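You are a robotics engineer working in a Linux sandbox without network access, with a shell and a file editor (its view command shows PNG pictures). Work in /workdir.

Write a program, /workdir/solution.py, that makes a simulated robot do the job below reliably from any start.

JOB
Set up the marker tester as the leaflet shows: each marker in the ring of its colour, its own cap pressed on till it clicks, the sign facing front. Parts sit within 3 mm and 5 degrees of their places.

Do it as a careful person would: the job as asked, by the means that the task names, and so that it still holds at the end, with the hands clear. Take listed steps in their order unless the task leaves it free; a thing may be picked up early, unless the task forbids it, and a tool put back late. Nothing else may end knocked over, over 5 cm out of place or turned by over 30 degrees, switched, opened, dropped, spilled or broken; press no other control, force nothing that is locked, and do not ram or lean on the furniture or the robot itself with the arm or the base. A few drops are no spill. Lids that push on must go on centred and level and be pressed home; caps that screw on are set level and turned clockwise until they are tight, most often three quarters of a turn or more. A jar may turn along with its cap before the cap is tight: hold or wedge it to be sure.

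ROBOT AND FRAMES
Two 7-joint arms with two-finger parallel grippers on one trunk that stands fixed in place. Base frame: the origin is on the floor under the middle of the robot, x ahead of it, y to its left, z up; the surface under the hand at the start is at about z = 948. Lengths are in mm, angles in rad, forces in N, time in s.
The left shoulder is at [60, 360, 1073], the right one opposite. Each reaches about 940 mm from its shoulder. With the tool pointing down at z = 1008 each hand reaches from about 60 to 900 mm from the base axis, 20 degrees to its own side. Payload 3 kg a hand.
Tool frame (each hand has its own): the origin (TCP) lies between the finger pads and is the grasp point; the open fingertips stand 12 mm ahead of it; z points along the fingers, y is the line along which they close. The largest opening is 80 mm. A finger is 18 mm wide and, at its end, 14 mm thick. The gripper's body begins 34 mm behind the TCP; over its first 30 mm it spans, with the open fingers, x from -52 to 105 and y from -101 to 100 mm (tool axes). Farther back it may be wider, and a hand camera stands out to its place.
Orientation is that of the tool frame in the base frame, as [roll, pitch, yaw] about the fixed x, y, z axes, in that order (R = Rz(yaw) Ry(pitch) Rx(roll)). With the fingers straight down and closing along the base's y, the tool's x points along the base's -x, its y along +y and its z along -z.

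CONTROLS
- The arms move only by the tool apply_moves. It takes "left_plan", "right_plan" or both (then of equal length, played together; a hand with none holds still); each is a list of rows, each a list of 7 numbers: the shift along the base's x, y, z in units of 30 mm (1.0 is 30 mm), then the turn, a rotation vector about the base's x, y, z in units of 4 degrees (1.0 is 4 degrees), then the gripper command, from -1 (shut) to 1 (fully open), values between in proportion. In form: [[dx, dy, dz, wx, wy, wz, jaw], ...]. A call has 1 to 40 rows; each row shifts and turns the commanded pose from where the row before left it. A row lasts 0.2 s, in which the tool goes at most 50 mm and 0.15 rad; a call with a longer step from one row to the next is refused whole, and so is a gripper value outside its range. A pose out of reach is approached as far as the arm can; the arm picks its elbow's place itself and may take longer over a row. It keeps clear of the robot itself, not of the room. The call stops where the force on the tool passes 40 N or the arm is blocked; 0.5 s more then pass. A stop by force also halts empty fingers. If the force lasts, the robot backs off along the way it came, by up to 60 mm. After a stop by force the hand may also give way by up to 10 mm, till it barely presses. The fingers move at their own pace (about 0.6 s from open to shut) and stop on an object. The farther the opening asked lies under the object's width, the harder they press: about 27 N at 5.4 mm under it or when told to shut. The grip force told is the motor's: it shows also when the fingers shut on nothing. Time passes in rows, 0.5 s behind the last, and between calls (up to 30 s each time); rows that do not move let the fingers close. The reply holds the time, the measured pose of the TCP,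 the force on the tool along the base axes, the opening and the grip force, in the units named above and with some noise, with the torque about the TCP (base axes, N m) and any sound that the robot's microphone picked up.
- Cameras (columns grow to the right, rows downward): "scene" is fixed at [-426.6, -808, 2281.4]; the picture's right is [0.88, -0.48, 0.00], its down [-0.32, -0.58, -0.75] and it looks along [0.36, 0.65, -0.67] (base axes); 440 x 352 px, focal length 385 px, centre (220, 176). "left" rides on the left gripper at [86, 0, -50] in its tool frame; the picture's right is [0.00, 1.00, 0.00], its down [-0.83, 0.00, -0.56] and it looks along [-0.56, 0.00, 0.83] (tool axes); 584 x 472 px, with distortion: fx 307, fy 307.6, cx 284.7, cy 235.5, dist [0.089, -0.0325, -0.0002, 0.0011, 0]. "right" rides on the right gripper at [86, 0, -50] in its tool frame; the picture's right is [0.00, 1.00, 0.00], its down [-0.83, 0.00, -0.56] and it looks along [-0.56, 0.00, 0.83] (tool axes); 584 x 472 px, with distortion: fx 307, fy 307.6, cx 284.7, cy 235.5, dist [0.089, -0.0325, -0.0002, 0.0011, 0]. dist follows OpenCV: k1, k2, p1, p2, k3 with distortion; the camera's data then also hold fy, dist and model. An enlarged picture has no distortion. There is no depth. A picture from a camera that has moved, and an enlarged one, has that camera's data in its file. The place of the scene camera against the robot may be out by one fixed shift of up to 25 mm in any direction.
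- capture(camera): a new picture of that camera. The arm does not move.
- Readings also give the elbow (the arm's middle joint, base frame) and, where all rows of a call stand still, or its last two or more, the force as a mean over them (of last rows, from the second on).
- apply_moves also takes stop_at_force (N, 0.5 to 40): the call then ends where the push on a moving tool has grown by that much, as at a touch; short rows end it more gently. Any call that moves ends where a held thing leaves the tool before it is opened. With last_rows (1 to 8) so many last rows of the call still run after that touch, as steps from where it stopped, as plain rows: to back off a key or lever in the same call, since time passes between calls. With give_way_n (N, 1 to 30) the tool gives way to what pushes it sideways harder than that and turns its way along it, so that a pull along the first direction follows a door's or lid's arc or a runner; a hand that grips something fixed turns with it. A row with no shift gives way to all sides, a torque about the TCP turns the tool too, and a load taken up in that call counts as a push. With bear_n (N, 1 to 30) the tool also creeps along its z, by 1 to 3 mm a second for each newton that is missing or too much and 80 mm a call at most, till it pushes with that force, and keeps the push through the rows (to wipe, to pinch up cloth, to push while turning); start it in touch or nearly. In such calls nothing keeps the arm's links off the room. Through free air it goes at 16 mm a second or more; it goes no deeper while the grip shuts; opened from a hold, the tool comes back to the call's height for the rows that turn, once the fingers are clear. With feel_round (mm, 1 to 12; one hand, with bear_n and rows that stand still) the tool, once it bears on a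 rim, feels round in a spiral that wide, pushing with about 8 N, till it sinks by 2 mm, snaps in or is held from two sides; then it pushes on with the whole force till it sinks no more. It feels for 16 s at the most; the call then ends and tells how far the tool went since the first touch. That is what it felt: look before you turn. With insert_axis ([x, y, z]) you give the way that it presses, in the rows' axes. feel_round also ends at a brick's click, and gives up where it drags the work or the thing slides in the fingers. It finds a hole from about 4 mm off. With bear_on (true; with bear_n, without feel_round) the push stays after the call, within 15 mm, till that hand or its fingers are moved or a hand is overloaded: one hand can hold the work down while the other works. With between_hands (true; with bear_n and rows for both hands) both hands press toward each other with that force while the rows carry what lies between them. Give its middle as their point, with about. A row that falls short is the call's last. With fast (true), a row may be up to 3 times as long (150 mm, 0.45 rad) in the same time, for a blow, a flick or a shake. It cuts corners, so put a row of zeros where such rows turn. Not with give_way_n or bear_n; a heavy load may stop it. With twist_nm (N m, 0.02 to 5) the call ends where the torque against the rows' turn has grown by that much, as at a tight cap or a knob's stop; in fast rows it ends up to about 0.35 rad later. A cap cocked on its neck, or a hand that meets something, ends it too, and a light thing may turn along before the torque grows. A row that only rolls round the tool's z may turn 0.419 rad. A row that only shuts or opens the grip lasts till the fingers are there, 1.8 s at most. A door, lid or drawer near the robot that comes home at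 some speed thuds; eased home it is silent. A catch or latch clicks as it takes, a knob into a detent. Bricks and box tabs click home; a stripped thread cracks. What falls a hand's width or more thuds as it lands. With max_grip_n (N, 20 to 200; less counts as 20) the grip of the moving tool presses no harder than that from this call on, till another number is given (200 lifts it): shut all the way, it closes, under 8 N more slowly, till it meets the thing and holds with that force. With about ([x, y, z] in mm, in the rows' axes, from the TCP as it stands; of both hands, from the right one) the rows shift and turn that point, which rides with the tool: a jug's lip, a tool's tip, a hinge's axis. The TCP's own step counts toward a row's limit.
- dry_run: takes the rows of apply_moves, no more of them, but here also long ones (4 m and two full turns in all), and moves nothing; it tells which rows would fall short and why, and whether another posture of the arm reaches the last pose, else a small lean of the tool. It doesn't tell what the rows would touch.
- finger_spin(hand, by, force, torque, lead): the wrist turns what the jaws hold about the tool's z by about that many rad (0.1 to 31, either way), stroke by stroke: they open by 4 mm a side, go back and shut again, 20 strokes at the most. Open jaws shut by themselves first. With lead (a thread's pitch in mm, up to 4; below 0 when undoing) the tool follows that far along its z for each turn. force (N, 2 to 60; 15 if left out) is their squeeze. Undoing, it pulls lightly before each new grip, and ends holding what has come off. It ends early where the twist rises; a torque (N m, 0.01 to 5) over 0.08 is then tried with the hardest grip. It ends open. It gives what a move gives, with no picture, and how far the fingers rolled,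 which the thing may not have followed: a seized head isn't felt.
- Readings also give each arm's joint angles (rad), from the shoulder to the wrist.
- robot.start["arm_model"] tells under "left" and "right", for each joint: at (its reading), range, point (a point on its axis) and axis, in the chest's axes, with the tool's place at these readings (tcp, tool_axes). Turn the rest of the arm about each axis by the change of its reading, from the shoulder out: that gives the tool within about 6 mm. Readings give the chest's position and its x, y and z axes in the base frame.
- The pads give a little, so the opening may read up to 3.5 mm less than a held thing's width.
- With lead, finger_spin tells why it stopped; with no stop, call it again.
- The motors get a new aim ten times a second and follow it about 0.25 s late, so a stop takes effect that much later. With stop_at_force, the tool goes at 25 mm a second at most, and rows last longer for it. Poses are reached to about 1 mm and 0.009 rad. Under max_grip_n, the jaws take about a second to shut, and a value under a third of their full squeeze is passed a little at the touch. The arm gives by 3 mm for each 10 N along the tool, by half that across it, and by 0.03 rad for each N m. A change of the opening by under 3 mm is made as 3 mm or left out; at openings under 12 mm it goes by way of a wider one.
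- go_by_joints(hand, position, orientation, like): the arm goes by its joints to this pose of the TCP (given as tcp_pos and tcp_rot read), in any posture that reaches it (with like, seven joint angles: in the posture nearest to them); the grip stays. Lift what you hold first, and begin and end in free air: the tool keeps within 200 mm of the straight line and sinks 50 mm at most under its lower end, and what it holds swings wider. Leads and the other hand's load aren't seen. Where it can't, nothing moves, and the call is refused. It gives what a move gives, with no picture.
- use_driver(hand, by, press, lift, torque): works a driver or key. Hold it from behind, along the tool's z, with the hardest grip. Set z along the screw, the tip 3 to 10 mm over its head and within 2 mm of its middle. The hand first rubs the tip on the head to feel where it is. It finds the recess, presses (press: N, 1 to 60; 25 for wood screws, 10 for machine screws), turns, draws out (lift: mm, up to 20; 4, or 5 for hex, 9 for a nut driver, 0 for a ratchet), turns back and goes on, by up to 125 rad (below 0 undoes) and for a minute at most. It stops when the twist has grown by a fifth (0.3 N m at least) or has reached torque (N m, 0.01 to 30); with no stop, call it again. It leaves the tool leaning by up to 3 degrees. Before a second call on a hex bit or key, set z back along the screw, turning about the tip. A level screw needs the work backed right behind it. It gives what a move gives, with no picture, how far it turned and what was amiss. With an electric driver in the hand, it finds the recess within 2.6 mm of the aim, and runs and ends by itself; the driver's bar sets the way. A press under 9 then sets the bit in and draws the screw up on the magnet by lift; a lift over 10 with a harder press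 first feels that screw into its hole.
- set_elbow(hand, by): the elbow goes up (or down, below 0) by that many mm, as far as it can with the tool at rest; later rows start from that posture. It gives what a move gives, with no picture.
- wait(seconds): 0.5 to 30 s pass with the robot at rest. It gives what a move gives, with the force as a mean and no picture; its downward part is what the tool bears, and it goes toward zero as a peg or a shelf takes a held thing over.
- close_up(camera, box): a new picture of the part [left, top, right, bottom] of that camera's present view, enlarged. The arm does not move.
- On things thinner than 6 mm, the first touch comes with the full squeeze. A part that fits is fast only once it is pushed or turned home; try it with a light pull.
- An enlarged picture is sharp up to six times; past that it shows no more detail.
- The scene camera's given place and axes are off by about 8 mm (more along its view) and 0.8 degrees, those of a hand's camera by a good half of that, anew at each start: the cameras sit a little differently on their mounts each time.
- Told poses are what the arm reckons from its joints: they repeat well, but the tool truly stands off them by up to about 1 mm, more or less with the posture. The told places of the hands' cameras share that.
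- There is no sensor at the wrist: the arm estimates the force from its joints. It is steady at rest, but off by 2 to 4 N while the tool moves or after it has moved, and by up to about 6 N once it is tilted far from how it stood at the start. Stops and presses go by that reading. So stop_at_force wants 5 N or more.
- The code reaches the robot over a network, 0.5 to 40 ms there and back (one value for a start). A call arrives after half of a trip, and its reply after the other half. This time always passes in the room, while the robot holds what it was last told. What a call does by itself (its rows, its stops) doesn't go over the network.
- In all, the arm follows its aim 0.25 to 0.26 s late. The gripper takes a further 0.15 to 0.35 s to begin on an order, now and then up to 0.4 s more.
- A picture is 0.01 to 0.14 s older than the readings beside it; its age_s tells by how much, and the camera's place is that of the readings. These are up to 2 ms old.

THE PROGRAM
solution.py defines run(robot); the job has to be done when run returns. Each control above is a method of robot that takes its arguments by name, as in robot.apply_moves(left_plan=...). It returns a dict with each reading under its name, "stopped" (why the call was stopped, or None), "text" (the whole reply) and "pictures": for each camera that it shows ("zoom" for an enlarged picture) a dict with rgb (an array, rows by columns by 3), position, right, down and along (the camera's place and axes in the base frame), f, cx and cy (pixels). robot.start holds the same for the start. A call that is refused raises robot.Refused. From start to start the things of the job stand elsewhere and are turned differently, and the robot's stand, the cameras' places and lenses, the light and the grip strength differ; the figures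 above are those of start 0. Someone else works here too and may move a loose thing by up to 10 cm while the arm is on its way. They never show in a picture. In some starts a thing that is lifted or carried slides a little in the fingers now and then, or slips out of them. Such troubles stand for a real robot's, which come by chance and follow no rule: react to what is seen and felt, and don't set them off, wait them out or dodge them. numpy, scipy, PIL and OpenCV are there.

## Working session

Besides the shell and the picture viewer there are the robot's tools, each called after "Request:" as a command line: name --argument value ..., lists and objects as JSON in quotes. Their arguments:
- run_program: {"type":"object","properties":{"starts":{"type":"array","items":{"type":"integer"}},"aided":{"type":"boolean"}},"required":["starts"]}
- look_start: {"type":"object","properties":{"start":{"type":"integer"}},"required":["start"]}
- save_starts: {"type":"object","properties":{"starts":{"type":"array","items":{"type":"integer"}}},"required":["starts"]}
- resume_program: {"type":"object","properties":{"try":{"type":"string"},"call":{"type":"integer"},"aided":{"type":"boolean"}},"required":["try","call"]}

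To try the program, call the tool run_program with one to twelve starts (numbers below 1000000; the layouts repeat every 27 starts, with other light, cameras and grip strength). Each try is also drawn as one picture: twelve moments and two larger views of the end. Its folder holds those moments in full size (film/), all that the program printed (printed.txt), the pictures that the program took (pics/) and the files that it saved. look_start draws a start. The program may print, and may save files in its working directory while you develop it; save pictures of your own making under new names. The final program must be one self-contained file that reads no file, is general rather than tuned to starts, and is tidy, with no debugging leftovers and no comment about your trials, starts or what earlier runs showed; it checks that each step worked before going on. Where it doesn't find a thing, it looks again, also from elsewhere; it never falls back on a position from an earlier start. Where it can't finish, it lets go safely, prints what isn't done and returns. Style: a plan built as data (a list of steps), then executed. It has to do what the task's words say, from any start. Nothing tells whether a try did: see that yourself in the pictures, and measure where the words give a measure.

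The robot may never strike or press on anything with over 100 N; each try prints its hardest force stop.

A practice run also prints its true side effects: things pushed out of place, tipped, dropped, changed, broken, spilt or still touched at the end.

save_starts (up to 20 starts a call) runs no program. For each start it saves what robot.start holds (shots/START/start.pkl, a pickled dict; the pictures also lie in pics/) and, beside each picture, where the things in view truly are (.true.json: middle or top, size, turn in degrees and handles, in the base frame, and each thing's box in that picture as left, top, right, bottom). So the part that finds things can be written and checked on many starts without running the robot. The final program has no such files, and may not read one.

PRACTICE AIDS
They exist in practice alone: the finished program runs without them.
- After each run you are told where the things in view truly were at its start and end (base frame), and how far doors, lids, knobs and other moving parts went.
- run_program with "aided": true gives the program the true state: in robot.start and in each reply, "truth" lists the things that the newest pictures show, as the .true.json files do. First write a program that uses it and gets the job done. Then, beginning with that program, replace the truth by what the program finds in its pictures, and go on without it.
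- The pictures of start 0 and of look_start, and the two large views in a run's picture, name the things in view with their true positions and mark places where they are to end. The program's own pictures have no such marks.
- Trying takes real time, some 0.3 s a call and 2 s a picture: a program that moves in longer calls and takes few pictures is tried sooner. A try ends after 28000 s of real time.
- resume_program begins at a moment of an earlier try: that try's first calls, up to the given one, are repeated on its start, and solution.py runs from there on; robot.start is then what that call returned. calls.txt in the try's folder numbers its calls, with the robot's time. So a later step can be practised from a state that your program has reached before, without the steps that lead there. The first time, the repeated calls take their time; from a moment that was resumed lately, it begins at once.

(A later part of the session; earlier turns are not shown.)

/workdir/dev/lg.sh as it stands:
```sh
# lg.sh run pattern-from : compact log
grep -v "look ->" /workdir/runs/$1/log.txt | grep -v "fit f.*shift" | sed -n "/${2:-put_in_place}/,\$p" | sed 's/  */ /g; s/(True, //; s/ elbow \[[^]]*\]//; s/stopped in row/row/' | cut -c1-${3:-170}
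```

```bash
cd /workdir && sh dev/lg.sh 014_start0 'put_in_place sign' 200; echo ------; sh dev/lg.sh 014_start3 'put_in_place sign' 200; echo -----; sh dev/lg.sh 014_start1 'put_in_place sign' 200 | head -70
```

```text
[ 638 1309] put_in_place sign call 429
[ 638 1309] choose_transfer -> sign final=True right cost 10.2 open 24 pick [ 689.9 -222.2 1121.5] az -2 tilt 60 place [ 789.8 -5.4 1157.6] az 90 tilt 60
[ 649 1321] feel -> touched=False off [-0.1 -0.8 -0. ] F [3.6, -4.0, -1.4]
[ 650 1324] grip -> opening 3.1 at [ 689.8 -222.5 1121.6] off [-0.1 -0.3 0.1] call 437
[ 673 1389] sight_sign -> sign at [ 790.4 60.9 1128.3] tilt 0.3 head 84 err [ 0.4 -0.1 0.3] (tilt 0 yaw 0.0)
[ 674 1399] stopped: row 8 (right hand): the force on the tool changed by as much as was asked; the commanded pose now l call 450
[ 676 1399] feel -> touched=True off [-0.5 0.2 21.6] F [3.7, -3.7, 1.9]
[ 688 1434] sight_sign -> sign at [ 790.4 58.8 1126.8] tilt 0.1 head 60 err [ 0.4 -0.2 0.8] (tilt 0 yaw 0.0)
[ 694 1453] feel -> touched=False off [0.7 0.1 1.6] F [4.9, -2.0, 3.2]
[ 702 1468] sight_sign -> sign at [ 791.1 59.5 1081.9] tilt 0.1 head -152 err [ 0.1 -0.5 0.9] (tilt 0 yaw 0.0)
[ 703 1471] put_in_place -> DONE sign at [ 791.1 59.5 1081.9] tilt 0.1 head -152 err [ 0.1 -0.5 0.9] (tilt 0 yaw 0.0)
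[ 716 1490] PRINT The marker tester is set up.
------
[ 452 924] put_in_place sign call 317
[ 452 924] choose_transfer -> sign final=True right cost 11.5 open 24 pick [ 689.9 -171.9 1121. ] az -3 tilt 70 place [ 789.9 45.1 1157.5] az 90 tilt 70
[ 465 942] feel -> touched=False off [-0.9 0.5 0.3] F [1.6, -0.4, -0.5]
[ 466 945] grip -> opening 3.0 at [ 688.8 -171.6 1121.5] off [-1.1 0.3 0.5] call 327
[ 489 1016] sight_sign -> sign at [ 790.1 109.9 1126.6] tilt 0.5 head 69 err [ 0.1 -0.1 0.6] (tilt 1 yaw 0.0)
[ 495 1032] feel -> touched=False off [-0. -0. 1.6] F [2.7, 0.2, 0.8]
[ 503 1047] sight_sign -> sign at [ 793.7 110.1 1081.2] tilt 2.5 head -1 err [0.7 0.1 0.2] (tilt 3 yaw 0.0)
[ 505 1050] PRINT Trouble: the sign does not stand upright in its slot
[ 505 1050] put_in_place sign call 350
[ 505 1050] choose_transfer -> sign final=True left cost 14.0 open 24 pick [ 797.3 175.1 1156.6] az -87 tilt 50 place [ 790.4 175.1 1157.5] az -90 tilt 50
[ 524 1076] feel -> touched=False off [-0.9 0.3 -0.1] F [-0.2, 1.6, -0.6]
[ 525 1079] grip -> opening 3.0 at [ 796.5 175.4 1156.4] off [-0.8 0.3 -0.2] call 359
[ 534 1107] sight_sign -> sign at [ 790.6 111.6 1127.3] tilt 0.5 head -68 err [0.6 1.6 0.3] (tilt 0 yaw 0.0)
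[ 540 1122] feel -> touched=False off [-1. 0.2 1.7] F [-1.1, 2.1, 2.2]
[ 541 1128] dry: right hand would fall short: row 1 (row 1: the arm would meet the other arm; short by 4.0 mm and 0.017 rad; no clear posture reaches the last pose from here; it does with the tool tur
[ 541 1128] dry: right hand would fall short: row 2 (row 2: the arm would meet the other arm; short by 35.0 mm and 0.017 rad; no clear posture reaches the last pose from here; it does with the tool tu
[ 541 1128] dry: right hand would fall short: row 1, 2 (row 1: the arm would meet the other arm; short by 19.0 mm and 0.0 rad; no clear posture reaches the last pose from here; it does with the tool t
[ 545 1137] sight_sign -> sign at [ 793.2 109.8 1081.8] tilt 2.8 head 0 err [0.2 0.8 0.8] (tilt 3 yaw 0.0)
[ 545 1140] stopped: row 5 (right hand): the force on the tool passed its limit at 40 N (the readings are from after the call 386
[ 547 1140] PRINT Trouble: the left hand was stopped on its way: row 5 (right hand): the force on the tool passed its limit at 40 N (the readings are from after the stop) (hand on the other arm); the 
[ 547 1140] put_in_place sign call 386
[ 547 1140] choose_transfer -> sign final=True left cost 13.9 open 24 pick [ 796.7 174.8 1157.2] az -87 tilt 50 place [ 790.4 175.1 1157.5] az -90 tilt 50
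[ 559 1159] feel -> touched=False off [ 0.3 -0.3 0.4] F [0.0, 1.4, 0.1]
[ 560 1163] grip -> opening 3.0 at [ 796.9 174.4 1157.7] off [ 0.2 -0.4 0.5] call 396
[ 568 1187] sight_sign -> sign at [ 790.5 110.8 1126.5] tilt 0.4 head 20 err [0.5 1.8 0.5] (tilt 0 yaw 0.0)
[ 571 1199] feel -> touched=False off [-0.5 -0.1 3.1] F [0.8, 2.7, 2.5]
[ 576 1209] PRINT Trouble: the right hand did not get where it was sent
[ 576 1209] put_in_place sign call 412
[ 576 1209] put_in_place -> DONE sign at [ 789.7 109.1 1083.9] tilt 0.7 head 93 err [ -0.3 0.1 -42.1] (tilt 0 yaw 0.0)
[ 576 1210] dry: left hand would fall short: row 3, 4, 5 (row 3: the arm would meet the other arm; short by 107.0 mm and 0.436 rad; another posture of the arm reaches the last pose)
[ 576 1210] dry: left hand would fall short: row 3, 4, 5 (row 3: the arm would meet the other arm; short by 100.0 mm and 0.419 rad; another posture of the arm reaches the last pose)
[ 576 1211] dry: left hand would fall short: row 2, 3, 4, 5, 6 (row 2: the arm would meet the other arm; short by 8.0 mm and 0.035 rad; another posture of the arm reaches the last pose)
[ 576 1211] Traceback (most recent call last):
 File "solution.py", line 1495, in run
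 try: _run(_Robot(robot))
 ~~~~^^^^^^^^^^^^^^^
 File "solution.py", line 1399, in run
 step(bench, *details)
 ~~~~^^^^^^^^^^^^^^^^^
 File "solution.py", line 1385, in withdraw
 bench.park(hand)
 ~~~~~~~~~~^^^^^^
 File "solution.py", line 900, in park
 self.go(hand, rest, alone=False) if self.kit else hand.follow([rest], [False])
 ~~~~~~~^^^^^^^^^^^^^^^^^^^^^^^^^
 File "solution.py", line 895, in go
 raise NoRoute(f"the {hand.side} hand found no route")
<run_path>.NoRoute: the left hand found no route

-----
[ 642 1287] put_in_place sign call 399
[ 642 1287] choose_transfer -> sign final=True right cost 13.9 open 24 pick [ 689.8 -122.3 1122.7] az -5 tilt 80 place [ 789.8 94.4 1157.6] az 90 tilt 80
[ 653 1301] feel -> touched=False off [ 0. 0.1 -0.5] F [0.6, 0.7, -1.7]
[ 654 1305] grip -> opening 3.0 at [ 689.8 -122.2 1122.2] off [ 0. 0.1 -0.5] call 407
[ 680 1382] sight_sign -> sign at [ 789.8 160.8 1126.6] tilt 0.2 head -60 err [-0.2 -0.2 -0.4] (tilt 0 yaw 0.0)
[ 685 1398] feel -> touched=False off [-0.5 0. 1.2] F [-1.9, 1.1, 5.6]
[ 693 1415] sight_sign -> sign at [ 786.2 160. 1081.5] tilt 2.7 head 179 err [-0.8 -0. 0.5] (tilt 3 yaw 0.0)
[ 695 1418] PRINT Trouble: the sign does not stand upright in its slot
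[ 695 1418] put_in_place sign call 429
[ 695 1418] choose_transfer -> sign final=True left cost 12.4 open 24 pick [ 782.7 225. 1156.9] az -92 tilt 40 place [ 790. 224.4 1157.6] az -90 tilt 40
[ 711 1443] feel -> touched=False off [-0. 0.1 0.1] F [0.3, -1.7, -0.6]
[ 712 1446] grip -> opening 3.0 at [ 782.9 225.5 1156.9] off [ 0.2 0.5 -0. ] call 437
[ 721 1471] sight_sign -> sign at [ 790.2 160.3 1127.2] tilt 0.7 head -113 err [-0.8 0.3 0.2] (tilt 1 yaw 0.0)
[ 727 1487] feel -> touched=False off [-1. 0.7 2.5] F [1.1, -2.5, 4.6]
[ 730 1496] sight_sign -> sign at [ 793.1 159.7 1081.7] tilt 2.9 head 0 err [-0.9 -0.3 0.7] (tilt 3 yaw 0.0)
[ 733 1501] PRINT Trouble: the sign does not stand upright in its slot
[ 733 1501] put_in_place sign call 460
[ 733 1501] choose_transfer -> sign final=True left cost 14.2 open 24 pick [ 796.7 224.7 1157.1] az -86 tilt 50 place [ 790. 224.4 1157.6] az -90 tilt 50
[ 745 1519] feel -> touched=False off [ 0.2 0.3 -0.6] F [2.6, 1.2, -0.4]
[ 746 1522] grip -> opening 3.0 at [ 796.8 224.4 1156.9] off [ 0.1 -0.3 -0.2] call 469
[ 754 1547] sight_sign -> sign at [ 790.1 161. 1126.4] tilt 0.4 head -69 err [ 0.1 -0. 0.4] (tilt 0 yaw 0.0)
[ 759 1565] feel -> touched=False off [0.3 0.7 1.3] F [1.9, -1.3, 2.5]
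[ 763 1573] sight_sign -> sign at [ 786.4 160. 1081.7] tilt 2.4 head 176 err [-0.6 0. 0.7] (tilt 3 yaw 0.0)
[ 765 1576] PRINT Trouble: the sign does not stand upright in its slot
[ 765 1576] put_in_place sign call 491
[ 765 1576] choose_transfer -> sign final=True left cost 12.5 open 24 pick [ 783.8 225.2 1157. ] az -93 tilt 40 place [ 790. 224.4 1157.6] az -90 tilt 40
[ 777 1594] feel -> touched=False off [0.2 0.3 0.7] F [0.7, 1.9, -1.4]
[ 778 1597] grip -> opening 3.0 at [ 783.8 225.3 1157.2] off [-0. 0.1 0.2] call 500
[ 786 1622] sight_sign -> sign at [ 789.9 159.6 1126.7] tilt 0.8 head -55 err [-0.1 -0.4 -0.3] (tilt 1 yaw 0.0)
[ 792 1639] feel -> touched=False off [-0.7 -0.1 1.6] F [1.6, 0.8, 2.8]
[ 796 1649] sight_sign -> sign at [ 793.1 158.6 1081.9] tilt 2.6 head 1 err [-0.9 -0.4 0.9] (tilt 3 yaw 0.0)
[ 798 1653] PRINT Trouble: the sign does not stand upright in its slot
[ 798 1653] put_in_place sign call 522
[ 798 1653] choose_transfer -> sign final=True left cost 14.1 open 24 pick [ 796.1 223.6 1157.3] az -87 tilt 50 place [ 790. 224.4 1157.6] az -90 tilt 50
[ 811 1675] feel -> touched=False off [ 0.2 -0.2 -0.2] F [0.9, -1.5, 0.0]
[ 812 1678] grip -> opening 3.0 at [ 796.5 223.5 1157. ] off [ 0.4 -0.1 -0.3] call 532
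[ 820 1706] sight_sign -> sign at [ 789.6 160.4 1125.7] tilt 0.8 head -63 err [-0.4 -0.6 -0.3] (tilt 1 yaw 0.0)
[ 826 1722] feel -> touched=False off [ 0.2 -0.4 1.1] F [0.3, 1.7, -0.2]
[ 830 1730] sight_sign -> sign at [ 786.4 159.8 1082. ] tilt 2.3 head -179 err [ 0.4 -0.2 1. ] (tilt 3 yaw 0.0)
[ 832 1734] PRINT Trouble: the sign does not stand upright in its slot
[ 832 1734] put_in_place sign call 554
[ 832 1734] choose_transfer -> sign final=True left cost 12.5 open 24 pick [ 784. 224.7 1157.5] az -92 tilt 40 place [ 790. 224.4 1157.6] az -90 tilt 40
[ 843 1748] feel -> touched=False off [-0.4 0.1 -0.1] F [1.5, 1.2, -0.8]
[ 844 1751] grip -> opening 3.0 at [ 783.6 224.8 1157.3] off [-0.4 0.1 -0.2] call 562
[ 852 1776] sight_sign -> sign at [ 789.7 159.2 1126.8] tilt 0.2 head -59 err [-0.3 0.2 -0.2] (tilt 0 yaw 0.0)
[ 855 1791] stopped: row 9 (left hand): the force on the tool changed by as much as was asked; the commanded pose now li call 575
[ 857 1791] feel -> touched=True off [ 0.5 0.5 17. ] F [0.5, 0.3, -2.3]
[ 862 1806] sight_sign -> sign at [ 790. 159.7 1127.7] tilt 0.2 head 44 err [ 0. -0.3 -0.3] (tilt 0 yaw 0.0)
[ 865 1817] feel -> touched=False off [-0.5 -0.3 1.6] F [1.4, 1.0, 3.6]
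[ 869 1827] sight_sign -> sign at [ 786.2 159.4 1081.5] tilt 2.4 head 174 err [0.2 0.4 0.5] (tilt 3 yaw 0.0)
[ 872 1831] PRINT Trouble: the sign does not stand upright in its slot
[ 872 1832] dry: left hand would fall short: row 2, 3, 4 (row 2: the arm would meet the other arm; short by 79.0 mm and 0.332 rad; another posture of the arm reaches the last pose)
[ 872 1832] dry: left hand would fall short: row 1, 2, 3, 4, 5 (row 1: the arm would meet the other arm; short by 15.0 mm and 0.0 rad; another posture of the arm reaches the last pose)
[ 872 1832] dry: left hand would fall short: row 1 (row 1: joint 1 at its end (1 is at the shoulder); short by 10.0 mm and 0.0 rad; another posture of the arm reaches the last pose)
[ 872 1832] Traceback (most recent call last):
 File "solution.py", line 1495, in run
 try: _run(_Robot(robot))
 ~~~~^^^^^^^^^^^^^^^
 File "solution.py", line 1399, in run
 step(bench, *details)
 ~~~~^^^^^^^^^^^^^^^^^
 File "solution.py", line 1385, in withdraw
 bench.park(hand)
 ~~~~~~~~~~^^^^^^
 File "solution.py", line 900, in park
 self.go(hand, rest, alone=False) if self.kit else hand.follow([rest], [False])
 ~~~~~~~^^^^^^^^^^^^^^^^^^^^^^^^^
 File "solution.py", line 895, in go
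 raise NoRoute(f"the {hand.side} hand found no route")
<run_path>.NoRoute: the left hand found no route
```

```bash
cd /workdir && ls runs/014_start3 | grep -v '^[fv][0-9]' ; cat runs/014_start3/printed.txt; tail -60 runs/014_start3/calls.txt | cut -c1-200
```

```text
calls.txt
film
film.png
log.txt
pics
printed.txt
solution.py
Trouble: the sign does not stand upright in its slot
Trouble: the left hand was stopped on its way: stopped in row 5 (right hand): the force on the tool passed its limit at 40 N (the readings are from after the stop) (hand on the other arm); the commanded pose is now the measured one
Trouble: the right hand did not get where it was sent
CRASH NoRoute('the left hand found no route')
356 520.4 s apply_moves
357 521.3 s apply_moves
358 524.0 s apply_moves
359 525.1 s apply_moves
360 526.6 s apply_moves
361 526.8 s dry_run
362 527.7 s apply_moves
363 527.7 s dry_run
364 531.9 s apply_moves
365 533.5 s apply_moves
366 533.5 s close_up
367 533.5 s dry_run
368 534.4 s apply_moves
369 534.4 s close_up
370 535.4 s apply_moves
371 536.3 s apply_moves
372 537.2 s apply_moves
373 539.9 s apply_moves
374 541.4 s apply_moves
375 541.5 s dry_run
376 541.5 s dry_run
377 541.5 s dry_run
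378 541.5 s dry_run
379 542.6 s apply_moves
380 543.5 s apply_moves
381 544.4 s apply_moves
382 544.4 s close_up
383 544.5 s dry_run
384 545.4 s apply_moves
385 545.4 s close_up
386 547.0 s apply_moves
387 547.1 s dry_run
388 551.2 s apply_moves
389 552.3 s apply_moves
390 552.4 s dry_run
391 553.7 s apply_moves
392 554.6 s apply_moves
393 555.5 s apply_moves
394 556.4 s apply_moves
395 558.9 s apply_moves
396 560.0 s apply_moves
397 561.6 s apply_moves
398 561.8 s dry_run
399 562.7 s apply_moves
400 562.7 s dry_run
401 566.8 s apply_moves
402 566.8 s close_up
403 566.8 s dry_run
404 567.7 s apply_moves
405 567.7 s close_up
406 568.7 s apply_moves
407 571.4 s apply_moves
408 573.1 s apply_moves
409 573.1 s dry_run
410 574.5 s apply_moves
411 575.2 s apply_moves
412 575.9 s apply_moves
413 575.9 s dry_run
414 575.9 s dry_run
415 576.0 s dry_run
```

```bash
cd /workdir && sh dev/lg.sh 014_start0 'put_in_place' 175 | sed '/put_in_place sign/,$d' | grep -v "refit\|mouth_ev"
```

```text
[ 71 118] put_in_place blue marker call 68
[ 71 118] choose_transfer -> blue marker final=True left cost 4.9 open 30 pick [ 648.3 234.2 1044.1] az 20 tilt 35 place [ 752.5 112.2 1071.5] az -20 tilt 35
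[ 83 133] feel -> touched=False off [-0.5 -0.1 -0.7] F [1.5, -0.9, 0.0]
[ 84 136] grip -> opening 17.4 at [ 647.4 233.8 1043.5] off [-0.5 -0.1 -0.6] call 75
[ 91 149] sight_held_rod -> goal off [-0.3 0.4 0. ] held blue marker at [ 754.1 110.9 1105.9] tilt 0.2 head -132 err [ 0.1 -0.1 0.9] (tilt 0 yaw -40.0)
[ 97 161] feel -> touched=False off [0.6 0.6 2.7] F [1.8, 0.2, 3.9]
[ 99 169] put_in_place -> DONE blue marker at [ 754.1 111.6 1050.6] tilt 0.0 head 0 err [ 0.1 -0.4 0.6] (tilt 0 yaw -40.0)
[ 99 169] put_in_place black marker call 87
[ 99 169] choose_transfer -> black marker final=True left cost 5.0 open 30 pick [ 648.2 295.4 1044.1] az -11 tilt 39 place [ 752. 7.3 1071.4] az 10 tilt 40
[ 108 183] feel -> touched=False off [-0.3 -0.2 -0.6] F [2.7, -1.5, 1.6]
[ 109 186] grip -> opening 17.7 at [ 647.1 294.9 1043.4] off [-0.4 -0.3 -0.6] call 94
[ 117 208] sight_held_rod -> goal off [ 0.2 0.2 -0.1] held black marker at [ 757.4 8.8 1094. ] tilt 8.7 head -169 err [ 3.4 -0.2 -9. ] (tilt 0 yaw 20.0)
[ 120 222] stopped: row 9 (left hand): the force on the tool changed by as much as was asked; the commanded pose now li call 102
[ 122 222] feel -> touched=True off [-0.5 0.1 19.7] F [2.3, -0.5, 1.5]
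[ 125 231] sight_held_rod -> goal off [ 0.1 0.3 -0.3] held black marker at [ 751.3 7.3 1122.5] tilt 8.2 head 12 err [-0.7 0.3 1.5] (tilt 9 yaw 20.0)
[ 128 248] stopped: row 11 (left hand): the force on the tool changed by as much as was asked; the commanded pose now l call 110
[ 131 248] feel -> touched=True off [-0.1 -0.1 3.6] F [1.7, -0.6, 3.2]
[ 134 258] put_in_place -> DONE black marker at [ 753.9 7.6 1050.6] tilt 0.0 head 0 err [-0.1 -0.4 0.6] (tilt 0 yaw 20.0)
[ 134 258] put_in_place purple marker call 113
[ 134 258] choose_transfer -> purple marker final=True left cost 8.1 open 30 pick [ 718.4 294.9 1043.9] az -10 tilt 46 place [ 751.8 59.6 1071.2] az 0 tilt 45
[ 143 274] feel -> touched=False off [ 0.4 -0.3 0.2] F [2.0, 0.8, 1.9]
[ 144 277] grip -> opening 17.4 at [ 718.8 295.3 1044. ] off [0.6 0.3 0.1] call 120
[ 154 300] sight_held_rod -> goal off [-0.1 0.4 0.2] held purple marker at [ 752.4 59.9 1099.4] tilt 0.3 head -74 err [ 0.4 -0.1 0.4] (tilt 1 yaw 10.0)
[ 160 315] feel -> touched=False off [0.2 0. 1.7] F [2.9, 1.0, 5.5]
[ 162 324] put_in_place -> DONE purple marker at [ 754. 59.6 1050.6] tilt 0.0 head 0 err [-0. -0.4 0.6] (tilt 0 yaw 10.0)
[ 162 324] put_in_place purple cap call 132
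[ 162 324] choose_transfer -> purple cap final=True left cost 6.6 open 32 pick [ 648.7 -153.6 997.8] az -50 tilt 36 place [ 752.5 60.5 1117.9] az -30 tilt 35
[ 174 338] feel -> touched=False off [-0. -0.3 0.1] F [1.0, -0.2, 3.9]
[ 175 341] grip -> opening 18.7 at [ 649.2 -154.6 998. ] off [-0.1 -0.4 0.3] call 140
[ 182 361] sight_held_rod -> goal off [ 0.2 -0.1 0.3] held purple cap at [ 754.2 58.3 1147.3] tilt 1.4 head -11 err [ 1.2 -0.7 0.3] (tilt 1 yaw 20.0)
[ 187 373] feel -> touched=False off [-0.2 -0.3 3. ] F [0.8, 1.4, 5.6]
[ 187 380] heard snap call 148
[ 189 380] press_down -> at [ 751.5 60.8 1117.6] F [0.5, 1.1, 21.5]
[ 193 387] put_in_place -> DONE purple cap at [ 754. 59.6 1102.3] tilt 0.0 head 0 err [ 1. 0.6 -44.7] (tilt 1 yaw 20.0)
[ 193 387] put_in_place black cap call 151
[ 193 387] choose_transfer -> black cap final=True left cost 8.0 open 32 pick [ 718.9 -154.2 997.9] az -50 tilt 26 place [ 753. 8.6 1118.2] az -50 tilt 25
[ 200 398] feel -> touched=False off [-0.3 -0.1 0.2] F [0.8, 0.5, 1.7]
[ 201 401] grip -> opening 18.7 at [ 718.7 -154.4 998. ] off [-0.3 0. 0.2] call 158
[ 206 413] sight_held_rod -> goal off [ 0. -0.3 0.3] held black cap at [ 754.1 6.9 1146.9] tilt 1.0 head -64 err [ 0.1 -1.1 -0.1] (tilt 1 yaw 0.0)
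[ 210 425] feel -> touched=False off [-0.5 -0.4 3. ] F [1.0, -0.1, 6.5]
[ 210 434] heard snap call 165
[ 212 434] press_down -> at [ 751.8 8.8 1117.5] F [2.0, -0.3, 21.6]
[ 216 444] put_in_place -> DONE black cap at [ 753.9 7.6 1102.3] tilt 0.0 head 0 err [ -0.1 -0.4 -44.7] (tilt 1 yaw 0.0)
[ 216 444] put_in_place blue cap call 168
[ 216 445] choose_transfer -> blue cap final=False right cost 6.1 open 32 pick [789.5 -95.8 997.8] az 50 tilt 11 place [610.4 -10.4 998.9] az 40 tilt 10
[ 234 466] feel -> touched=False off [ 0.1 -0.2 1.1] F [1.4, -1.2, -1.2]
[ 235 468] grip -> opening 18.7 at [789.7 -96. 999.1] off [ 0.1 -0.3 1.2] call 179
[ 242 486] feel -> touched=False off [-0.3 -0.2 1.4] F [1.0, -1.8, 2.9]
[ 244 491] choose_transfer -> blue cap final=True right cost 6.7 open 32 pick [609.4 -11.2 997.6] az 40 tilt 30 place [ 753.1 110.5 1118.1] az 50 tilt 30
[ 250 501] feel -> touched=False off [-0. -0.1 -0.8] F [2.3, -2.8, -0.5]
[ 252 503] grip -> opening 18.7 at [609.1 -11.4 996.8] off [-0.1 -0.1 -0.7] call 192
[ 257 515] sight_held_rod -> goal off [0. 0.6 0.2] held blue cap at [ 754.8 111.9 1147.1] tilt 0.9 head 62 err [0.8 0.9 0.1] (tilt 1 yaw 0.0)
[ 262 527] feel -> touched=False off [0.2 0.3 2.2] F [2.5, -2.0, 2.5]
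[ 262 537] heard snap call 201
[ 264 537] press_down -> at [ 751.5 110.6 1116.7] F [3.3, -2.3, 21.9]
[ 269 548] put_in_place -> DONE blue cap at [ 754.1 111.6 1102.3] tilt 0.0 head 0 err [ 0.1 0.6 -44.7] (tilt 1 yaw 0.0)
[ 269 548] put_in_place orange marker call 204
[ 269 548] choose_transfer -> orange marker final=True left cost 4.8 open 30 pick [ 718.1 234.9 1040.2] az -10 tilt 40 place [ 706.2 60.4 1047.4] az -20 tilt 40
[ 282 566] feel -> touched=False off [-0.5 -0.3 -0.5] F [2.2, -0.1, 1.8]
[ 283 568] grip -> opening 17.7 at [ 717.4 235.6 1039.9] off [-0.2 0.4 -0.3] call 213
[ 290 587] sight_held_rod -> goal off [-0.2 0.1 0.4] held orange marker at [ 710.5 58.9 1078.9] tilt 2.9 head 158 err [ 1.5 -1.1 -2.1] (tilt 0 yaw -10.0)
[ 293 601] stopped: row 8 (left hand): the force on the tool changed by as much as was asked; the commanded pose now li call 222
[ 295 601] feel -> touched=True off [-0.2 -0.1 26.1] F [0.1, -0.5, -1.3]
[ 298 611] sight_held_rod -> goal off [-0.1 -0. 0.2] held orange marker at [ 705.8 61. 1086.6] tilt 1.3 head -20 err [-0.2 -0. 0.6] (tilt 3 yaw -10.0)
[ 305 626] feel -> touched=False off [0.1 0.2 1.8] F [3.4, 1.2, 3.7]
[ 308 635] put_in_place -> DONE orange marker at [ 708. 59.7 1030.6] tilt 0.0 head 0 err [-0. -0.3 -0.4] (tilt 0 yaw -10.0)
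[ 308 635] put_in_place red marker call 234
[ 308 635] choose_transfer -> red marker final=True left cost 7.0 open 30 pick [ 787.5 234.5 1044. ] az 0 tilt 50 place [ 706.3 113.2 1051. ] az -40 tilt 50
[ 317 650] feel -> touched=False off [-0.2 -0.6 0. ] F [2.4, -0.5, 3.3]
[ 318 653] grip -> opening 16.9 at [ 787.1 234.3 1043.5] off [-0.1 -0.5 -0.4] call 241
[ 327 673] sight_held_rod -> goal off [0.1 0.2 0.2] held red marker at [ 708. 111.3 1077. ] tilt 0.2 head -180 err [-0. -0.7 1. ] (tilt 0 yaw -40.0)
[ 333 686] feel -> touched=False off [ 0.1 -0.2 2.1] F [1.6, -0.5, 6.2]
[ 336 694] put_in_place -> DONE red marker at [ 708.1 111.7 1030.6] tilt 0.0 head 0 err [ 0.1 -0.3 -0.4] (tilt 0 yaw -39.0)
[ 336 694] put_in_place green marker call 253
[ 336 695] choose_transfer -> green marker final=True left cost 6.7 open 30 pick [ 788.5 294.7 1044.5] az -10 tilt 35 place [ 706.2 7.2 1051.5] az 20 tilt 35
[ 345 708] feel -> touched=False off [ 0.3 -0.2 -0.2] F [2.4, -1.6, 1.8]
[ 346 710] grip -> opening 17.7 at [ 788.5 295.1 1044.3] off [ 0.3 -0.2 -0.1] call 260
[ 356 731] sight_held_rod -> goal off [ 0.2 0. -0.2] held green marker at [ 707.3 7. 1085.8] tilt 0.4 head -180 err [ 0.3 -1. -0.2] (tilt 0 yaw 30.0)
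[ 362 745] feel -> touched=False off [0.1 0. 2.4] F [3.0, -1.2, 5.6]
[ 364 750] put_in_place -> DONE green marker at [ 707.9 7.7 1030.6] tilt 0.0 head 0 err [-0.1 -0.3 -0.4] (tilt 0 yaw 30.0)
[ 364 750] put_in_place orange cap call 272
[ 373 763] tell_ends -> (np.True_, 'orange cap at [ 637. -116.4 969.3] tilt 90.0 head 2 err [-1. -0.4 1.3] (tilt 90 yaw 2.0)')
[ 373 772] choose_transfer -> orange cap final=False right cost 11.0 open 28 pick [ 623.5 -116.8 977.1] az 2 tilt -0 place [623.6 -14.3 977.1] az 162 tilt -0
[ 390 792] feel -> touched=False off [-0.1 0.4 0. ] F [0.9, -0.8, -1.1]
[ 391 795] grip -> opening 18.2 at [ 624.5 -116.4 977. ] off [-0.1 0.5 -0.1] call 285
[ 406 832] feel -> touched=False off [0.2 0.4 1.1] F [1.7, -1.6, 2.9]
[ 408 837] choose_transfer -> orange cap final=True right cost 9.2 open 28 pick [598.4 -5.4 977.5] az 162 tilt -35 place [ 700.3 56.7 1095.5] az 22 tilt 55
[ 416 848] feel -> touched=False off [ 0.2 0.2 -0.9] F [1.6, -2.8, -0.4]
[ 417 851] grip -> opening 18.5 at [598.5 -5.4 978. ] off [-0.3 0.1 0.4] call 300
[ 426 876] PRINT Trouble: the orange cap is not seen in the fingers
[ 432 892] feel -> touched=False off [ 0.3 -0.3 1.8] F [5.4, -2.3, 3.6]
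[ 435 898] put_in_place orange cap call 309
[ 435 898] find orange cap
[ 447 916] find -> orange cap at [612.1 -10.8 981.7] tilt 0.5 head -169 err [ 0.1 -0.8 -0.3] (tilt 0 yaw -53.0)
[ 448 919] tell_ends -> (np.True_, 'orange cap at [612.3 -10.4 981.8] tilt 0.0 head -32 err [ 0.3 -0.4 -0.2] (tilt 0 yaw -53.0)')
[ 448 919] choose_transfer -> orange cap final=True left cost 5.4 open 32 pick [611. -9.7 997.6] az -30 tilt 30 place [ 706.6 60.3 1098.1] az -20 tilt 30
[ 458 934] feel -> touched=False off [-0.2 -0.1 0.6] F [1.1, -1.5, 3.8]
[ 459 936] grip -> opening 18.7 at [611.6 -10.3 998.2] off [-0.2 -0.1 0.6] call 330
[ 464 947] sight_held_rod -> goal off [ 0.1 -0.1 0.2] held orange cap at [ 708.4 60. 1127.3] tilt 1.0 head -15 err [ 1.4 -0. 0.3] (tilt 0 yaw -43.0)
[ 469 961] feel -> touched=False off [ 0.3 -0.1 2.9] F [1.3, -1.2, 4.8]
[ 469 969] heard snap call 339
[ 471 969] press_down -> at [ 705.5 59.7 1097.8] F [1.2, 1.1, 21.2]
[ 475 978] put_in_place -> DONE orange cap at [ 708. 59.7 1082.3] tilt 0.0 head 0 err [ 1. -0.3 -44.7] (tilt 0 yaw -43.0)
[ 475 978] put_in_place green cap call 342
[ 475 978] choose_transfer -> green cap final=True right cost 9.6 open 32 pick [718. -95.6 997.2] az 10 tilt 41 place [ 706.4 6.5 1097.8] az 40 tilt 40
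[ 489 998] feel -> touched=False off [ 0.2 0.6 -0. ] F [3.9, -2.0, -1.0]
[ 490 1001] grip -> opening 18.7 at [718.6 -94.8 997.5] off [ 0.2 0.6 -0. ] call 351
[ 496 1016] sight_held_rod -> goal off [0.1 0.8 0.3] held green cap at [ 708.4 8.6 1128.7] tilt 1.0 head 44 err [ 1.4 0.6 -0.3] (tilt 1 yaw 30.0)
[ 501 1031] feel -> touched=False off [-0.2 -0.2 2.4] F [3.3, -3.0, 2.9]
[ 501 1040] heard snap call 360
[ 503 1040] press_down -> at [ 704.7 7.5 1096.9] F [3.7, -3.4, 21.8]
[ 508 1051] put_in_place -> DONE green cap at [ 707.9 7.7 1082.3] tilt 0.0 head 0 err [ 0.9 -0.3 -46.7] (tilt 1 yaw 30.0)
[ 508 1051] put_in_place red cap call 363
[ 515 1061] tell_ends -> (np.True_, 'red cap at [ 774. -155.3 969.3] tilt 90.0 head 91 err [-0. -0.3 0.3] (tilt 90 yaw 90.0)')
[ 515 1062] choose_transfer -> red cap final=False right cost 15.9 open 35 pick [ 773.8 -141.8 974.6] az -69 tilt -0 place [598.2 44.4 974.6] az -19 tilt -0
[ 524 1077] feel -> touched=False off [ 0.4 -0. 0.4] F [1.7, -1.8, -0.9]
[ 525 1080] grip -> opening 18.5 at [ 772.2 -143.1 974.4] off [-1.9 -0.8 -0.2] call 374
[ 537 1106] feel -> touched=False off [-0.7 -0.6 0. ] F [1.6, -0.9, -0.7]
[ 539 1110] choose_transfer -> red cap final=True left cost 10.5 open 28 pick [597.7 43.8 975.8] az 161 tilt -45 place [ 700.4 114.4 1095.5] az -19 tilt 45
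[ 552 1129] PRINT Trouble: the red cap is no longer where it was
[ 552 1129] put_in_place red cap call 386
[ 552 1129] find red cap
[ 563 1145] find -> red cap at [642.6 -36.8 969.3] tilt 90.0 head 11 err [-1.4 0.2 0.3] (tilt 90 yaw 11.0)
[ 565 1149] tell_ends -> (np.True_, 'red cap at [643. -37. 969.3] tilt 90.0 head 11 err [-1. -0. 0.3] (tilt 90 yaw 11.0)')
[ 565 1161] choose_transfer -> red cap final=False left cost 10.0 open 28 pick [643. -37. 977.1] az 11 tilt -0 place [610.8 -10. 977.1] az 161 tilt -0
[ 587 1194] feel -> touched=False off [-0.4 -0.6 0.1] F [1.2, 0.3, 2.2]
[ 588 1196] grip -> opening 18.2 at [643.6 -36.6 977.2] off [0.2 0.2 0.1] call 403
[ 602 1227] feel -> touched=False off [ 0.4 -0.5 0.7] F [-0.5, -1.7, 1.6]
[ 605 1233] choose_transfer -> red cap final=True left cost 8.3 open 28 pick [598.2 -6. 976.8] az 161 tilt -45 place [ 700.4 114.4 1095.5] az -19 tilt 45
[ 612 1244] feel -> touched=False off [ 0.1 0.1 -0.2] F [1.9, 0.0, 1.7]
[ 613 1246] grip -> opening 18.5 at [598.9 -5.4 977.2] off [ 0. 0. -0.2] call 417
[ 627 1280] sight_held_rod -> goal off [0.7 0.2 0.5] held red cap at [ 709.4 111.8 1127.6] tilt 0.5 head -8 err [ 1.4 -0.2 0.6] (tilt 0 yaw -33.0)
[ 632 1292] feel -> touched=False off [-0.6 0.2 3. ] F [3.5, -1.2, 6.3]
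[ 632 1301] heard snap call 426
[ 634 1301] press_down -> at [ 699.2 115.1 1095.3] F [0.9, -0.8, 21.7]
[ 638 1309] put_in_place -> DONE red cap at [ 708.1 111.7 1082.3] tilt 0.0 head 0 err [ 0.1 -0.3 -44.7] (tilt 0 yaw -33.0)
```

```bash
cd /workdir && grep -n "fit f" runs/014_start0/log.txt | awk -F'[][]' '{print}' | sed 's/  */ /g' | awk '$2>=115 && $2<=126 || $2>=288 && $2<=299 || $2>=424 && $2<=427' | cut -c1-150
```

```text
117:[ 117 208] fit f67 v[26] black q0.64 m0.63 shift [-1.4 -0. 1.4] turn [-0.1 0.8 -0. ]
118:[ 117 208] fit f68 v[26] black q0.73 m0.57 shift [-1. 0.1 1.1] turn [ 0.1 0.6 -0. ]
119:[ 117 208] fit f69 v[26] black q0.78 m0.34 shift [-4.9 -0.1 -5. ] turn [ 0.1 2.7 -0. ]
120:[ 117 208] fit f70 v[26] black q0.46 m0.63 shift [-0.7 -1.8 -0.6] turn [-1.1 0.8 0. ]
121:[ 117 208] fit f71 v[26] black q0.60 m0.52 shift [-11.1 -0. -17.7] turn [ 0.1 5.4 -0. ]
122:[ 117 208] fit f72 v[26] black q0.41 m0.65 shift [ 7.4 -2.1 1.3] turn [-1.5 -2.9 -0. ]
123:[ 117 208] fit f73 v[26] black q0.39 m0.70 shift [-8.4 0. 3.2] turn [-0.3 5. 0. ]
124:[ 117 208] fit f74 v[26] black q0.79 m0.35 shift [ 1.2 -0. -3.8] turn [ 0.2 -1. 0. ]
125:[ 117 208] fit f75 v[26] black q0.43 m0.64 shift [-1.3 -1.6 5.4] turn [-1. 0.7 0. ]
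126:[ 117 208] fit f76 v[26] black q0.76 m0.37 shift [-10.8 -0.1 -3.5] turn [ 0.1 6. -0. ]
127:[ 117 208] fit f77 v[26] black q0.33 m0.76 shift [ 0.5 -1.9 -2.7] turn [-1.1 0.4 0. ]
128:[ 117 208] fit f78 v[26] black q0.52 m0.64 shift [-6.8 -0.3 -1. ] turn [-0.6 3.7 0. ]
129:[ 117 208] fit f79 v[26] black q0.70 m0.39 shift [-0.1 -0.1 -5.5] turn [ 0. 0.1 -0. ]
130:[ 117 208] fit f80 v[26] black q0.61 m0.54 shift [1.3 1.7 0.6] turn [ 1.3 -0.8 0. ]
131:[ 117 208] fit f81 v[26] black q0.57 m0.56 shift [-11.6 -0. -19.3] turn [ 0.1 5.3 -0. ]
132:[ 117 208] fit f82 v[26] black q0.46 m0.66 shift [-3.5 -2.5 -0. ] turn [-1.4 2. 0. ]
133:[ 117 208] fit f83 v[26] black q1.00 m0.01 shift [ 0.3 0.3 -0.1] turn [-0.1 0.2 -0. ]
137:[ 125 230] fit f84 v[27] black q0.70 m0.44 shift [-0.1 0.1 0.1] turn [ 0.1 -0.1 -0. ]
138:[ 125 230] fit f85 v[27] black q0.71 m0.44 shift [ 0. 0.1 -0.1] turn [ 0.2 -0.1 0. ]
139:[ 125 230] fit f86 v[27] black q0.71 m0.43 shift [-12.9 -0.1 0.7] turn [-0.1 7.3 0. ]
140:[ 125 230] fit f87 v[27] black q0.51 m0.69 shift [-6.6 0.1 5.8] turn [-0. 4. 0.]
141:[ 125 230] fit f88 v[27] black q0.44 m0.69 shift [-11.3 1.6 -2.5] turn [ 1.1 6.4 -0. ]
142:[ 125 230] fit f89 v[27] black q0.35 m0.75 shift [-2.7 -1.2 -2.6] turn [-0.5 1.6 -0. ]
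143:[ 125 230] fit f90 v[27] black q0.59 m0.59 shift [3.9 0.3 2.3] turn [ 0.3 -2.8 0. ]
144:[ 125 230] fit f91 v[27] black q0.47 m0.65 shift [-4.8 -1.4 -2. ] turn [-1.1 2.7 0. ]
145:[ 125 230] fit f92 v[27] black q0.62 m0.55 shift [3.6 0.1 2.4] turn [-0. -1.6 -0. ]
146:[ 125 230] fit f93 v[27] black q0.45 m0.68 shift [-15.2 -1.9 -0.9] turn [-1.4 9.1 0. ]
147:[ 125 230] fit f94 v[27] black q0.39 m0.70 shift [ 0.1 1.5 -0.3] turn [ 0.7 -0.4 0. ]
148:[ 125 231] fit f95 v[27] black q0.72 m0.43 shift [ 0. 0. -6.1] turn [ 0. -0.2 0. ]
149:[ 125 231] fit f96 v[27] black q0.56 m0.60 shift [-13.8 -0.4 -5.3] turn [-0.4 7.4 0. ]
150:[ 125 231] fit f97 v[27] black q0.74 m0.50 shift [0.8 0.1 4.3] turn [-0.2 0.1 -0. ]
151:[ 125 231] fit f98 v[27] black q0.45 m0.67 shift [-6.4 -2.3 -4.8] turn [-1.6 3.6 0. ]
152:[ 125 231] fit f99 v[27] black q0.41 m0.67 shift [2.5 1.7 2.6] turn [ 0.8 -1.3 -0. ]
153:[ 125 231] fit f100 v[27] black q1.00 m0.01 shift [ 0.2 0.3 -0.3] turn [-0.1 0.2 -0. ]
224:[ 290 586] fit f117 v[40] orange q0.74 m0.52 shift [ 2.4 -0.3 -1.8] turn [-0.1 -1.5 -0. ]
225:[ 290 586] fit f118 v[40] orange q0.77 m0.33 shift [ 2.1 -0.2 -1.6] turn [-0.2 -1.3 0. ]
226:[ 290 586] fit f119 v[40] orange q0.80 m0.39 shift [-4.9 -0.3 -5. ] turn [-0.2 2.8 0. ]
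227:[ 290 586] fit f120 v[40] orange q0.52 m0.60 shift [-0.2 0.9 -2.3] turn [ 0.6 -0.2 0. ]
228:[ 290 586] fit f121 v[40] orange q0.41 m0.65 shift [-10.8 0.8 -16.1] turn [ 0.8 5.4 -0. ]
229:[ 290 586] fit f122 v[40] orange q0.46 m0.62 shift [1.2 1.6 1.7] turn [ 1.2 -0.7 0. ]
230:[ 290 586] fit f123 v[40] orange q0.84 m0.34 shift [ 4.4 -0.2 3. ] turn [-0.1 -2.6 0. ]
231:[ 290 586] fit f124 v[40] orange q0.34 m0.77 shift [ 1.6 -1.2 -3.6] turn [-0.7 -1.6 -0. ]
232:[ 290 586] fit f125 v[40] orange q0.52 m0.62 shift [1.8 0.7 1.8] turn [ 0.6 -1. 0. ]
233:[ 290 586] fit f126 v[40] orange q0.40 m0.69 shift [-7.3 -1.3 -6.3] turn [-0.9 3.7 0. ]
234:[ 290 586] fit f127 v[40] orange q0.26 m0.81 shift [-1. -1.9 0.5] turn [-1.2 0.6 0. ]
235:[ 290 586] fit f128 v[40] orange q0.78 m0.42 shift [-3.4 -0.3 -3.9] turn [-0.4 1.4 0. ]
236:[ 290 586] fit f129 v[40] orange q0.76 m0.49 shift [-2.5 -0.3 -7.7] turn [-0.2 1.3 0. ]
237:[ 290 586] fit f130 v[40] orange q0.68 m0.49 shift [ 2.7 0.6 -1.1] turn [ 0.5 -1.9 0. ]
238:[ 290 587] fit f131 v[40] orange q0.24 m0.78 shift [-6.2 1.3 -9.4] turn [ 1. 3.3 -0. ]
239:[ 290 587] fit f132 v[40] orange q0.43 m0.69 shift [ 1.5 -1.6 3.4] turn [-1.1 -1. -0. ]
240:[ 290 587] fit f133 v[40] orange q0.97 m0.05 shift [-0.2 0.1 0.4] turn [-0. -0.1 -0. ]
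244:[ 298 610] fit f134 v[41] orange q0.39 m0.74 shift [ 1.3 -0.3 -0.8] turn [-0. -0.7 0. ]
245:[ 298 610] fit f135 v[41] orange q0.77 m0.48 shift [-3.3 0.2 2.4] turn [ 0.2 1.3 -0. ]
246:[ 298 610] fit f136 v[41] orange q0.51 m0.63 shift [-7.2 -0.8 -3.1] turn [-0.5 3.1 0. ]
247:[ 298 610] fit f137 v[41] orange q0.39 m0.65 shift [-5. -0.6 2.2] turn [-0.6 2.6 0. ]
248:[ 298 610] fit f138 v[41] orange q0.24 m0.85 shift [-7.1 2.1 -6.1] turn [ 1.8 3.6 -0. ]
249:[ 298 610] fit f139 v[41] orange q0.53 m0.57 shift [2.4 1.2 3. ] turn [ 0.9 -1.7 0. ]
250:[ 298 610] fit f140 v[41] orange q0.66 m0.58 shift [-4.6 0.2 0.7] turn [ 0.1 1.9 -0. ]
251:[ 298 610] fit f141 v[41] orange q0.49 m0.66 shift [-2.6 -1.2 -0.5] turn [-0.9 0.7 0. ]
252:[ 298 610] fit f142 v[41] orange q0.61 m0.63 shift [4.2 0.2 1.3] turn [ 0.1 -2.9 0. ]
253:[ 298 610] fit f143 v[41] orange q0.46 m0.67 shift [-14. 1.4 0.1] turn [ 1.2 6.8 -0. ]
254:[ 298 610] fit f144 v[41] orange q0.41 m0.69 shift [0.1 1.5 1.2] turn [ 1.2 -0.1 0. ]
255:[ 298 610] fit f145 v[41] orange q0.76 m0.50 shift [-3.4 0.3 -3.6] turn [ 0.2 1.5 -0. ]
256:[ 298 610] fit f146 v[41] orange q0.37 m0.71 shift [-4.2 -1. -3. ] turn [-0.6 2.3 0. ]
257:[ 298 611] fit f147 v[41] orange q0.69 m0.47 shift [ 1. -0.2 1. ] turn [-0.4 -0.8 0. ]
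258:[ 298 611] fit f148 v[41] orange q0.14 m0.88 shift [-1.8 1.7 -4.4] turn [ 1.2 0.9 -0. ]
259:[ 298 611] fit f149 v[41] orange q0.40 m0.69 shift [-0.1 1.8 -0.1] turn [1.3 0. 0. ]
260:[ 298 611] fit f150 v[41] orange q1.00 m0.02 shift [-0. -0. 0.2] turn [-0. 0.1 0. ]
317:[ 426 875] fit f171 v[52] orange q0.41 m0.63 shift [-0.1 -0.7 0.2] turn [-0.3 -0.4 0. ]
318:[ 426 875] fit f172 v[52] orange q0.21 m0.82 shift [-0.7 -0.4 0.4] turn [-0.2 1.2 0. ]
319:[ 426 875] fit f173 v[52] orange q0.24 m0.78 shift [ 0. -0.7 -0.3] turn [-0.6 -0.3 0. ]
320:[ 426 875] fit f174 v[52] orange q0.27 m0.73 shift [-0.4 -1.1 1.9] turn [-0.7 -0.5 -0. ]
321:[ 426 875] fit f175 v[52] orange q0.17 m0.83 shift [-0.6 -0.4 -0.9] turn [-0.3 0.8 0. ]
322:[ 426 875] fit f176 v[52] orange q0.23 m0.79 shift [-0.7 -1.3 2.8] turn [-1. -1.3 -0. ]
323:[ 426 875] fit f177 v[52] orange q0.00 m1.00 shift [0. 0. 0.] turn [0. 0. 0.]
324:[ 426 875] fit f178 v[52] orange q0.17 m0.84 shift [-1.1 -0.7 5.4] turn [-0.3 1.8 0. ]
325:[ 426 875] fit f179 v[52] orange q0.12 m0.88 shift [-0.8 -1.2 0.7] turn [-0.6 0.3 0. ]
326:[ 426 875] fit f180 v[52] orange q0.24 m0.80 shift [-0.2 -0.5 5.1] turn [-0.3 0.9 0. ]
327:[ 426 875] fit f181 v[52] orange q0.00 m1.00 shift [0. 0. 0.] turn [0. 0. 0.]
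328:[ 426 875] fit f182 v[52] orange q0.17 m0.84 shift [-1.2 -1. -5.5] turn [-0.6 1.8 0. ]
329:[ 426 875] fit f183 v[52] orange q0.15 m0.86 shift [-0.4 -0.9 -6.3] turn [-0.7 -0. 0. ]
330:[ 426 875] fit f184 v[52] orange q0.00 m1.00 shift [0. 0. 0.] turn [0. 0. 0.]
331:[ 426 876] fit f185 v[52] orange q0.00 m1.00 shift [0. 0. 0.] turn [0. 0. 0.]
332:[ 426 876] fit f186 v[52] orange q0.13 m0.87 shift [-0.9 -1.5 -3.3] turn [-0.9 0.5 -0. ]
```

```bash
cd /workdir && cat dev/mont.py dev/off.py && python3 - <<'E'
import cv2, numpy as np
ims=[cv2.imread('runs/014_start0/f%03d.jpg'%i) for i in (67,79,117,123,134,171)]
cv2.imwrite('/tmp/m.png', np.vstack([np.hstack(ims[:3]),np.hstack(ims[3:])]))
E
```

```text
import sys,cv2,numpy as np
# mont.py out cols scale rot files...
out,cols,sc,rot=sys.argv[1],int(sys.argv[2]),float(sys.argv[3]),int(sys.argv[4])
ims=[]
for f in sys.argv[5:]:
    im=cv2.imread(f)
    if rot: im=im[::-1,::-1]
    im=cv2.resize(im,(int(584*sc),int(474*sc)),interpolation=cv2.INTER_AREA if sc<1 else cv2.INTER_CUBIC)
    im=(255*(im/255.)**0.75).astype(np.uint8)
    cv2.putText(im,f.split('/')[-1][:-4],(4,14),0,.5,(0,255,255),1)
    ims.append(im)
while len(ims)%cols: ims.append(0*ims[0])
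cv2.imwrite(out,np.vstack([np.hstack(ims[i:i+cols]) for i in range(0,len(ims),cols)]))
# offline helpers
import pickle,glob,numpy as np,cv2,sys,time
src=''.join(open(f'/workdir/dev/p{i}.py').read() for i in (1,2,3,4))
exec(compile(src,'sol','exec'))
np.set_printoptions(precision=1, suppress=True, linewidth=200)
STARTS=(1,2,4,5,6,7,9,13,17,18,19,20)
def load(f,mount=None,gain=None):
    d=pickle.load(open(f,'rb'))
    v=View(d['picture'],d['mount'] if mount is None else mount,d['gain'] if gain is None else gain)
    v.tool=Pose(*d['tool']);v.opening=d['opening'];v.truth=d['truth'];v.side=d['side'];v.gain=d['gain']
    return v
def files(s,run='011'): return sorted(glob.glob(f'/workdir/runs/{run}_start{s}/v*.pkl'))
def kit_of(s,run='011'):
    p,R,l,r=pickle.load(open(f'/workdir/runs/{run}_start{s}/cal.pkl','rb'));return Pose(p,R)
def show(v,g=1.4): return np.ascontiguousarray(np.clip(v.rgb*g,0,255).astype(np.uint8)[:,:,::-1])
def dots(im,px,col,k=1,r=1.1):
    for q in px:
        if abs(q).max()<5000: cv2.circle(im,tuple(np.rint(((q+.5)*k-.5)*16).astype(int)),int(r*16),col,-1,cv2.LINE_AA,4)
def bench_of(s,run='011'):
    b=Bench.__new__(Bench);b.kit=kit_of(s,run)
    b.parts={(shape, ring): Part(shape, ring=ring,colour=("blue","purple","black","red","orange","green")[ring]) for shape in (MARKER, CAP) for ring in range(6)}
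    b.parts[SIGN,None]=Part(SIGN)
    return b
def gain_of(s,side,run='011'):
    kit=kit_of(s,run);v=load(files(s,run)[1 if side=='left' else 7],gain=1.0)
    pixels = v.project(kit(grid(range(-160, 131, 5), range(-295, 296, 5), (0,))))
    board = v.read(v.rgb, pixels[v.shows(pixels)])
    lit = board[np.argsort(board[:, 1])][int(0.7 * len(board)):int(0.9 * len(board))]
    return BOARD_RGB / np.median(lit, axis=0)
def overlay(v,bodies,pose,usable=None,reach=.7,im=None):
    im=show(v) if im is None else im
    ev=np.vstack([c for c,_ in bodies]);sp=np.linalg.norm(np.ptp(ev,axis=0))/60
    for colour,pts,nrm in silhouette(v,bodies,pose,sp):
        if not len(pts): continue
        P=pose(pts);px=v.project(P);keep=usable(v,P) if usable else np.ones(len(P),bool)
        found,good=find_edges(v,P,nrm,colour,reach);gap=abs(dot(px-found,nrm)/(v.scale(P)+1.3))
        ok=good&(gap<.5)
        dots(im,px[~keep],(255,0,255));dots(im,px[keep&ok],(0,255,0));dots(im,px[keep&~ok],(0,0,255))
    return im
RACKPOS=dict(blue=(-91,175),orange=(-21,175),red=(49,175),black=(-91,235),purple=(-21,235),green=(49,235))
```

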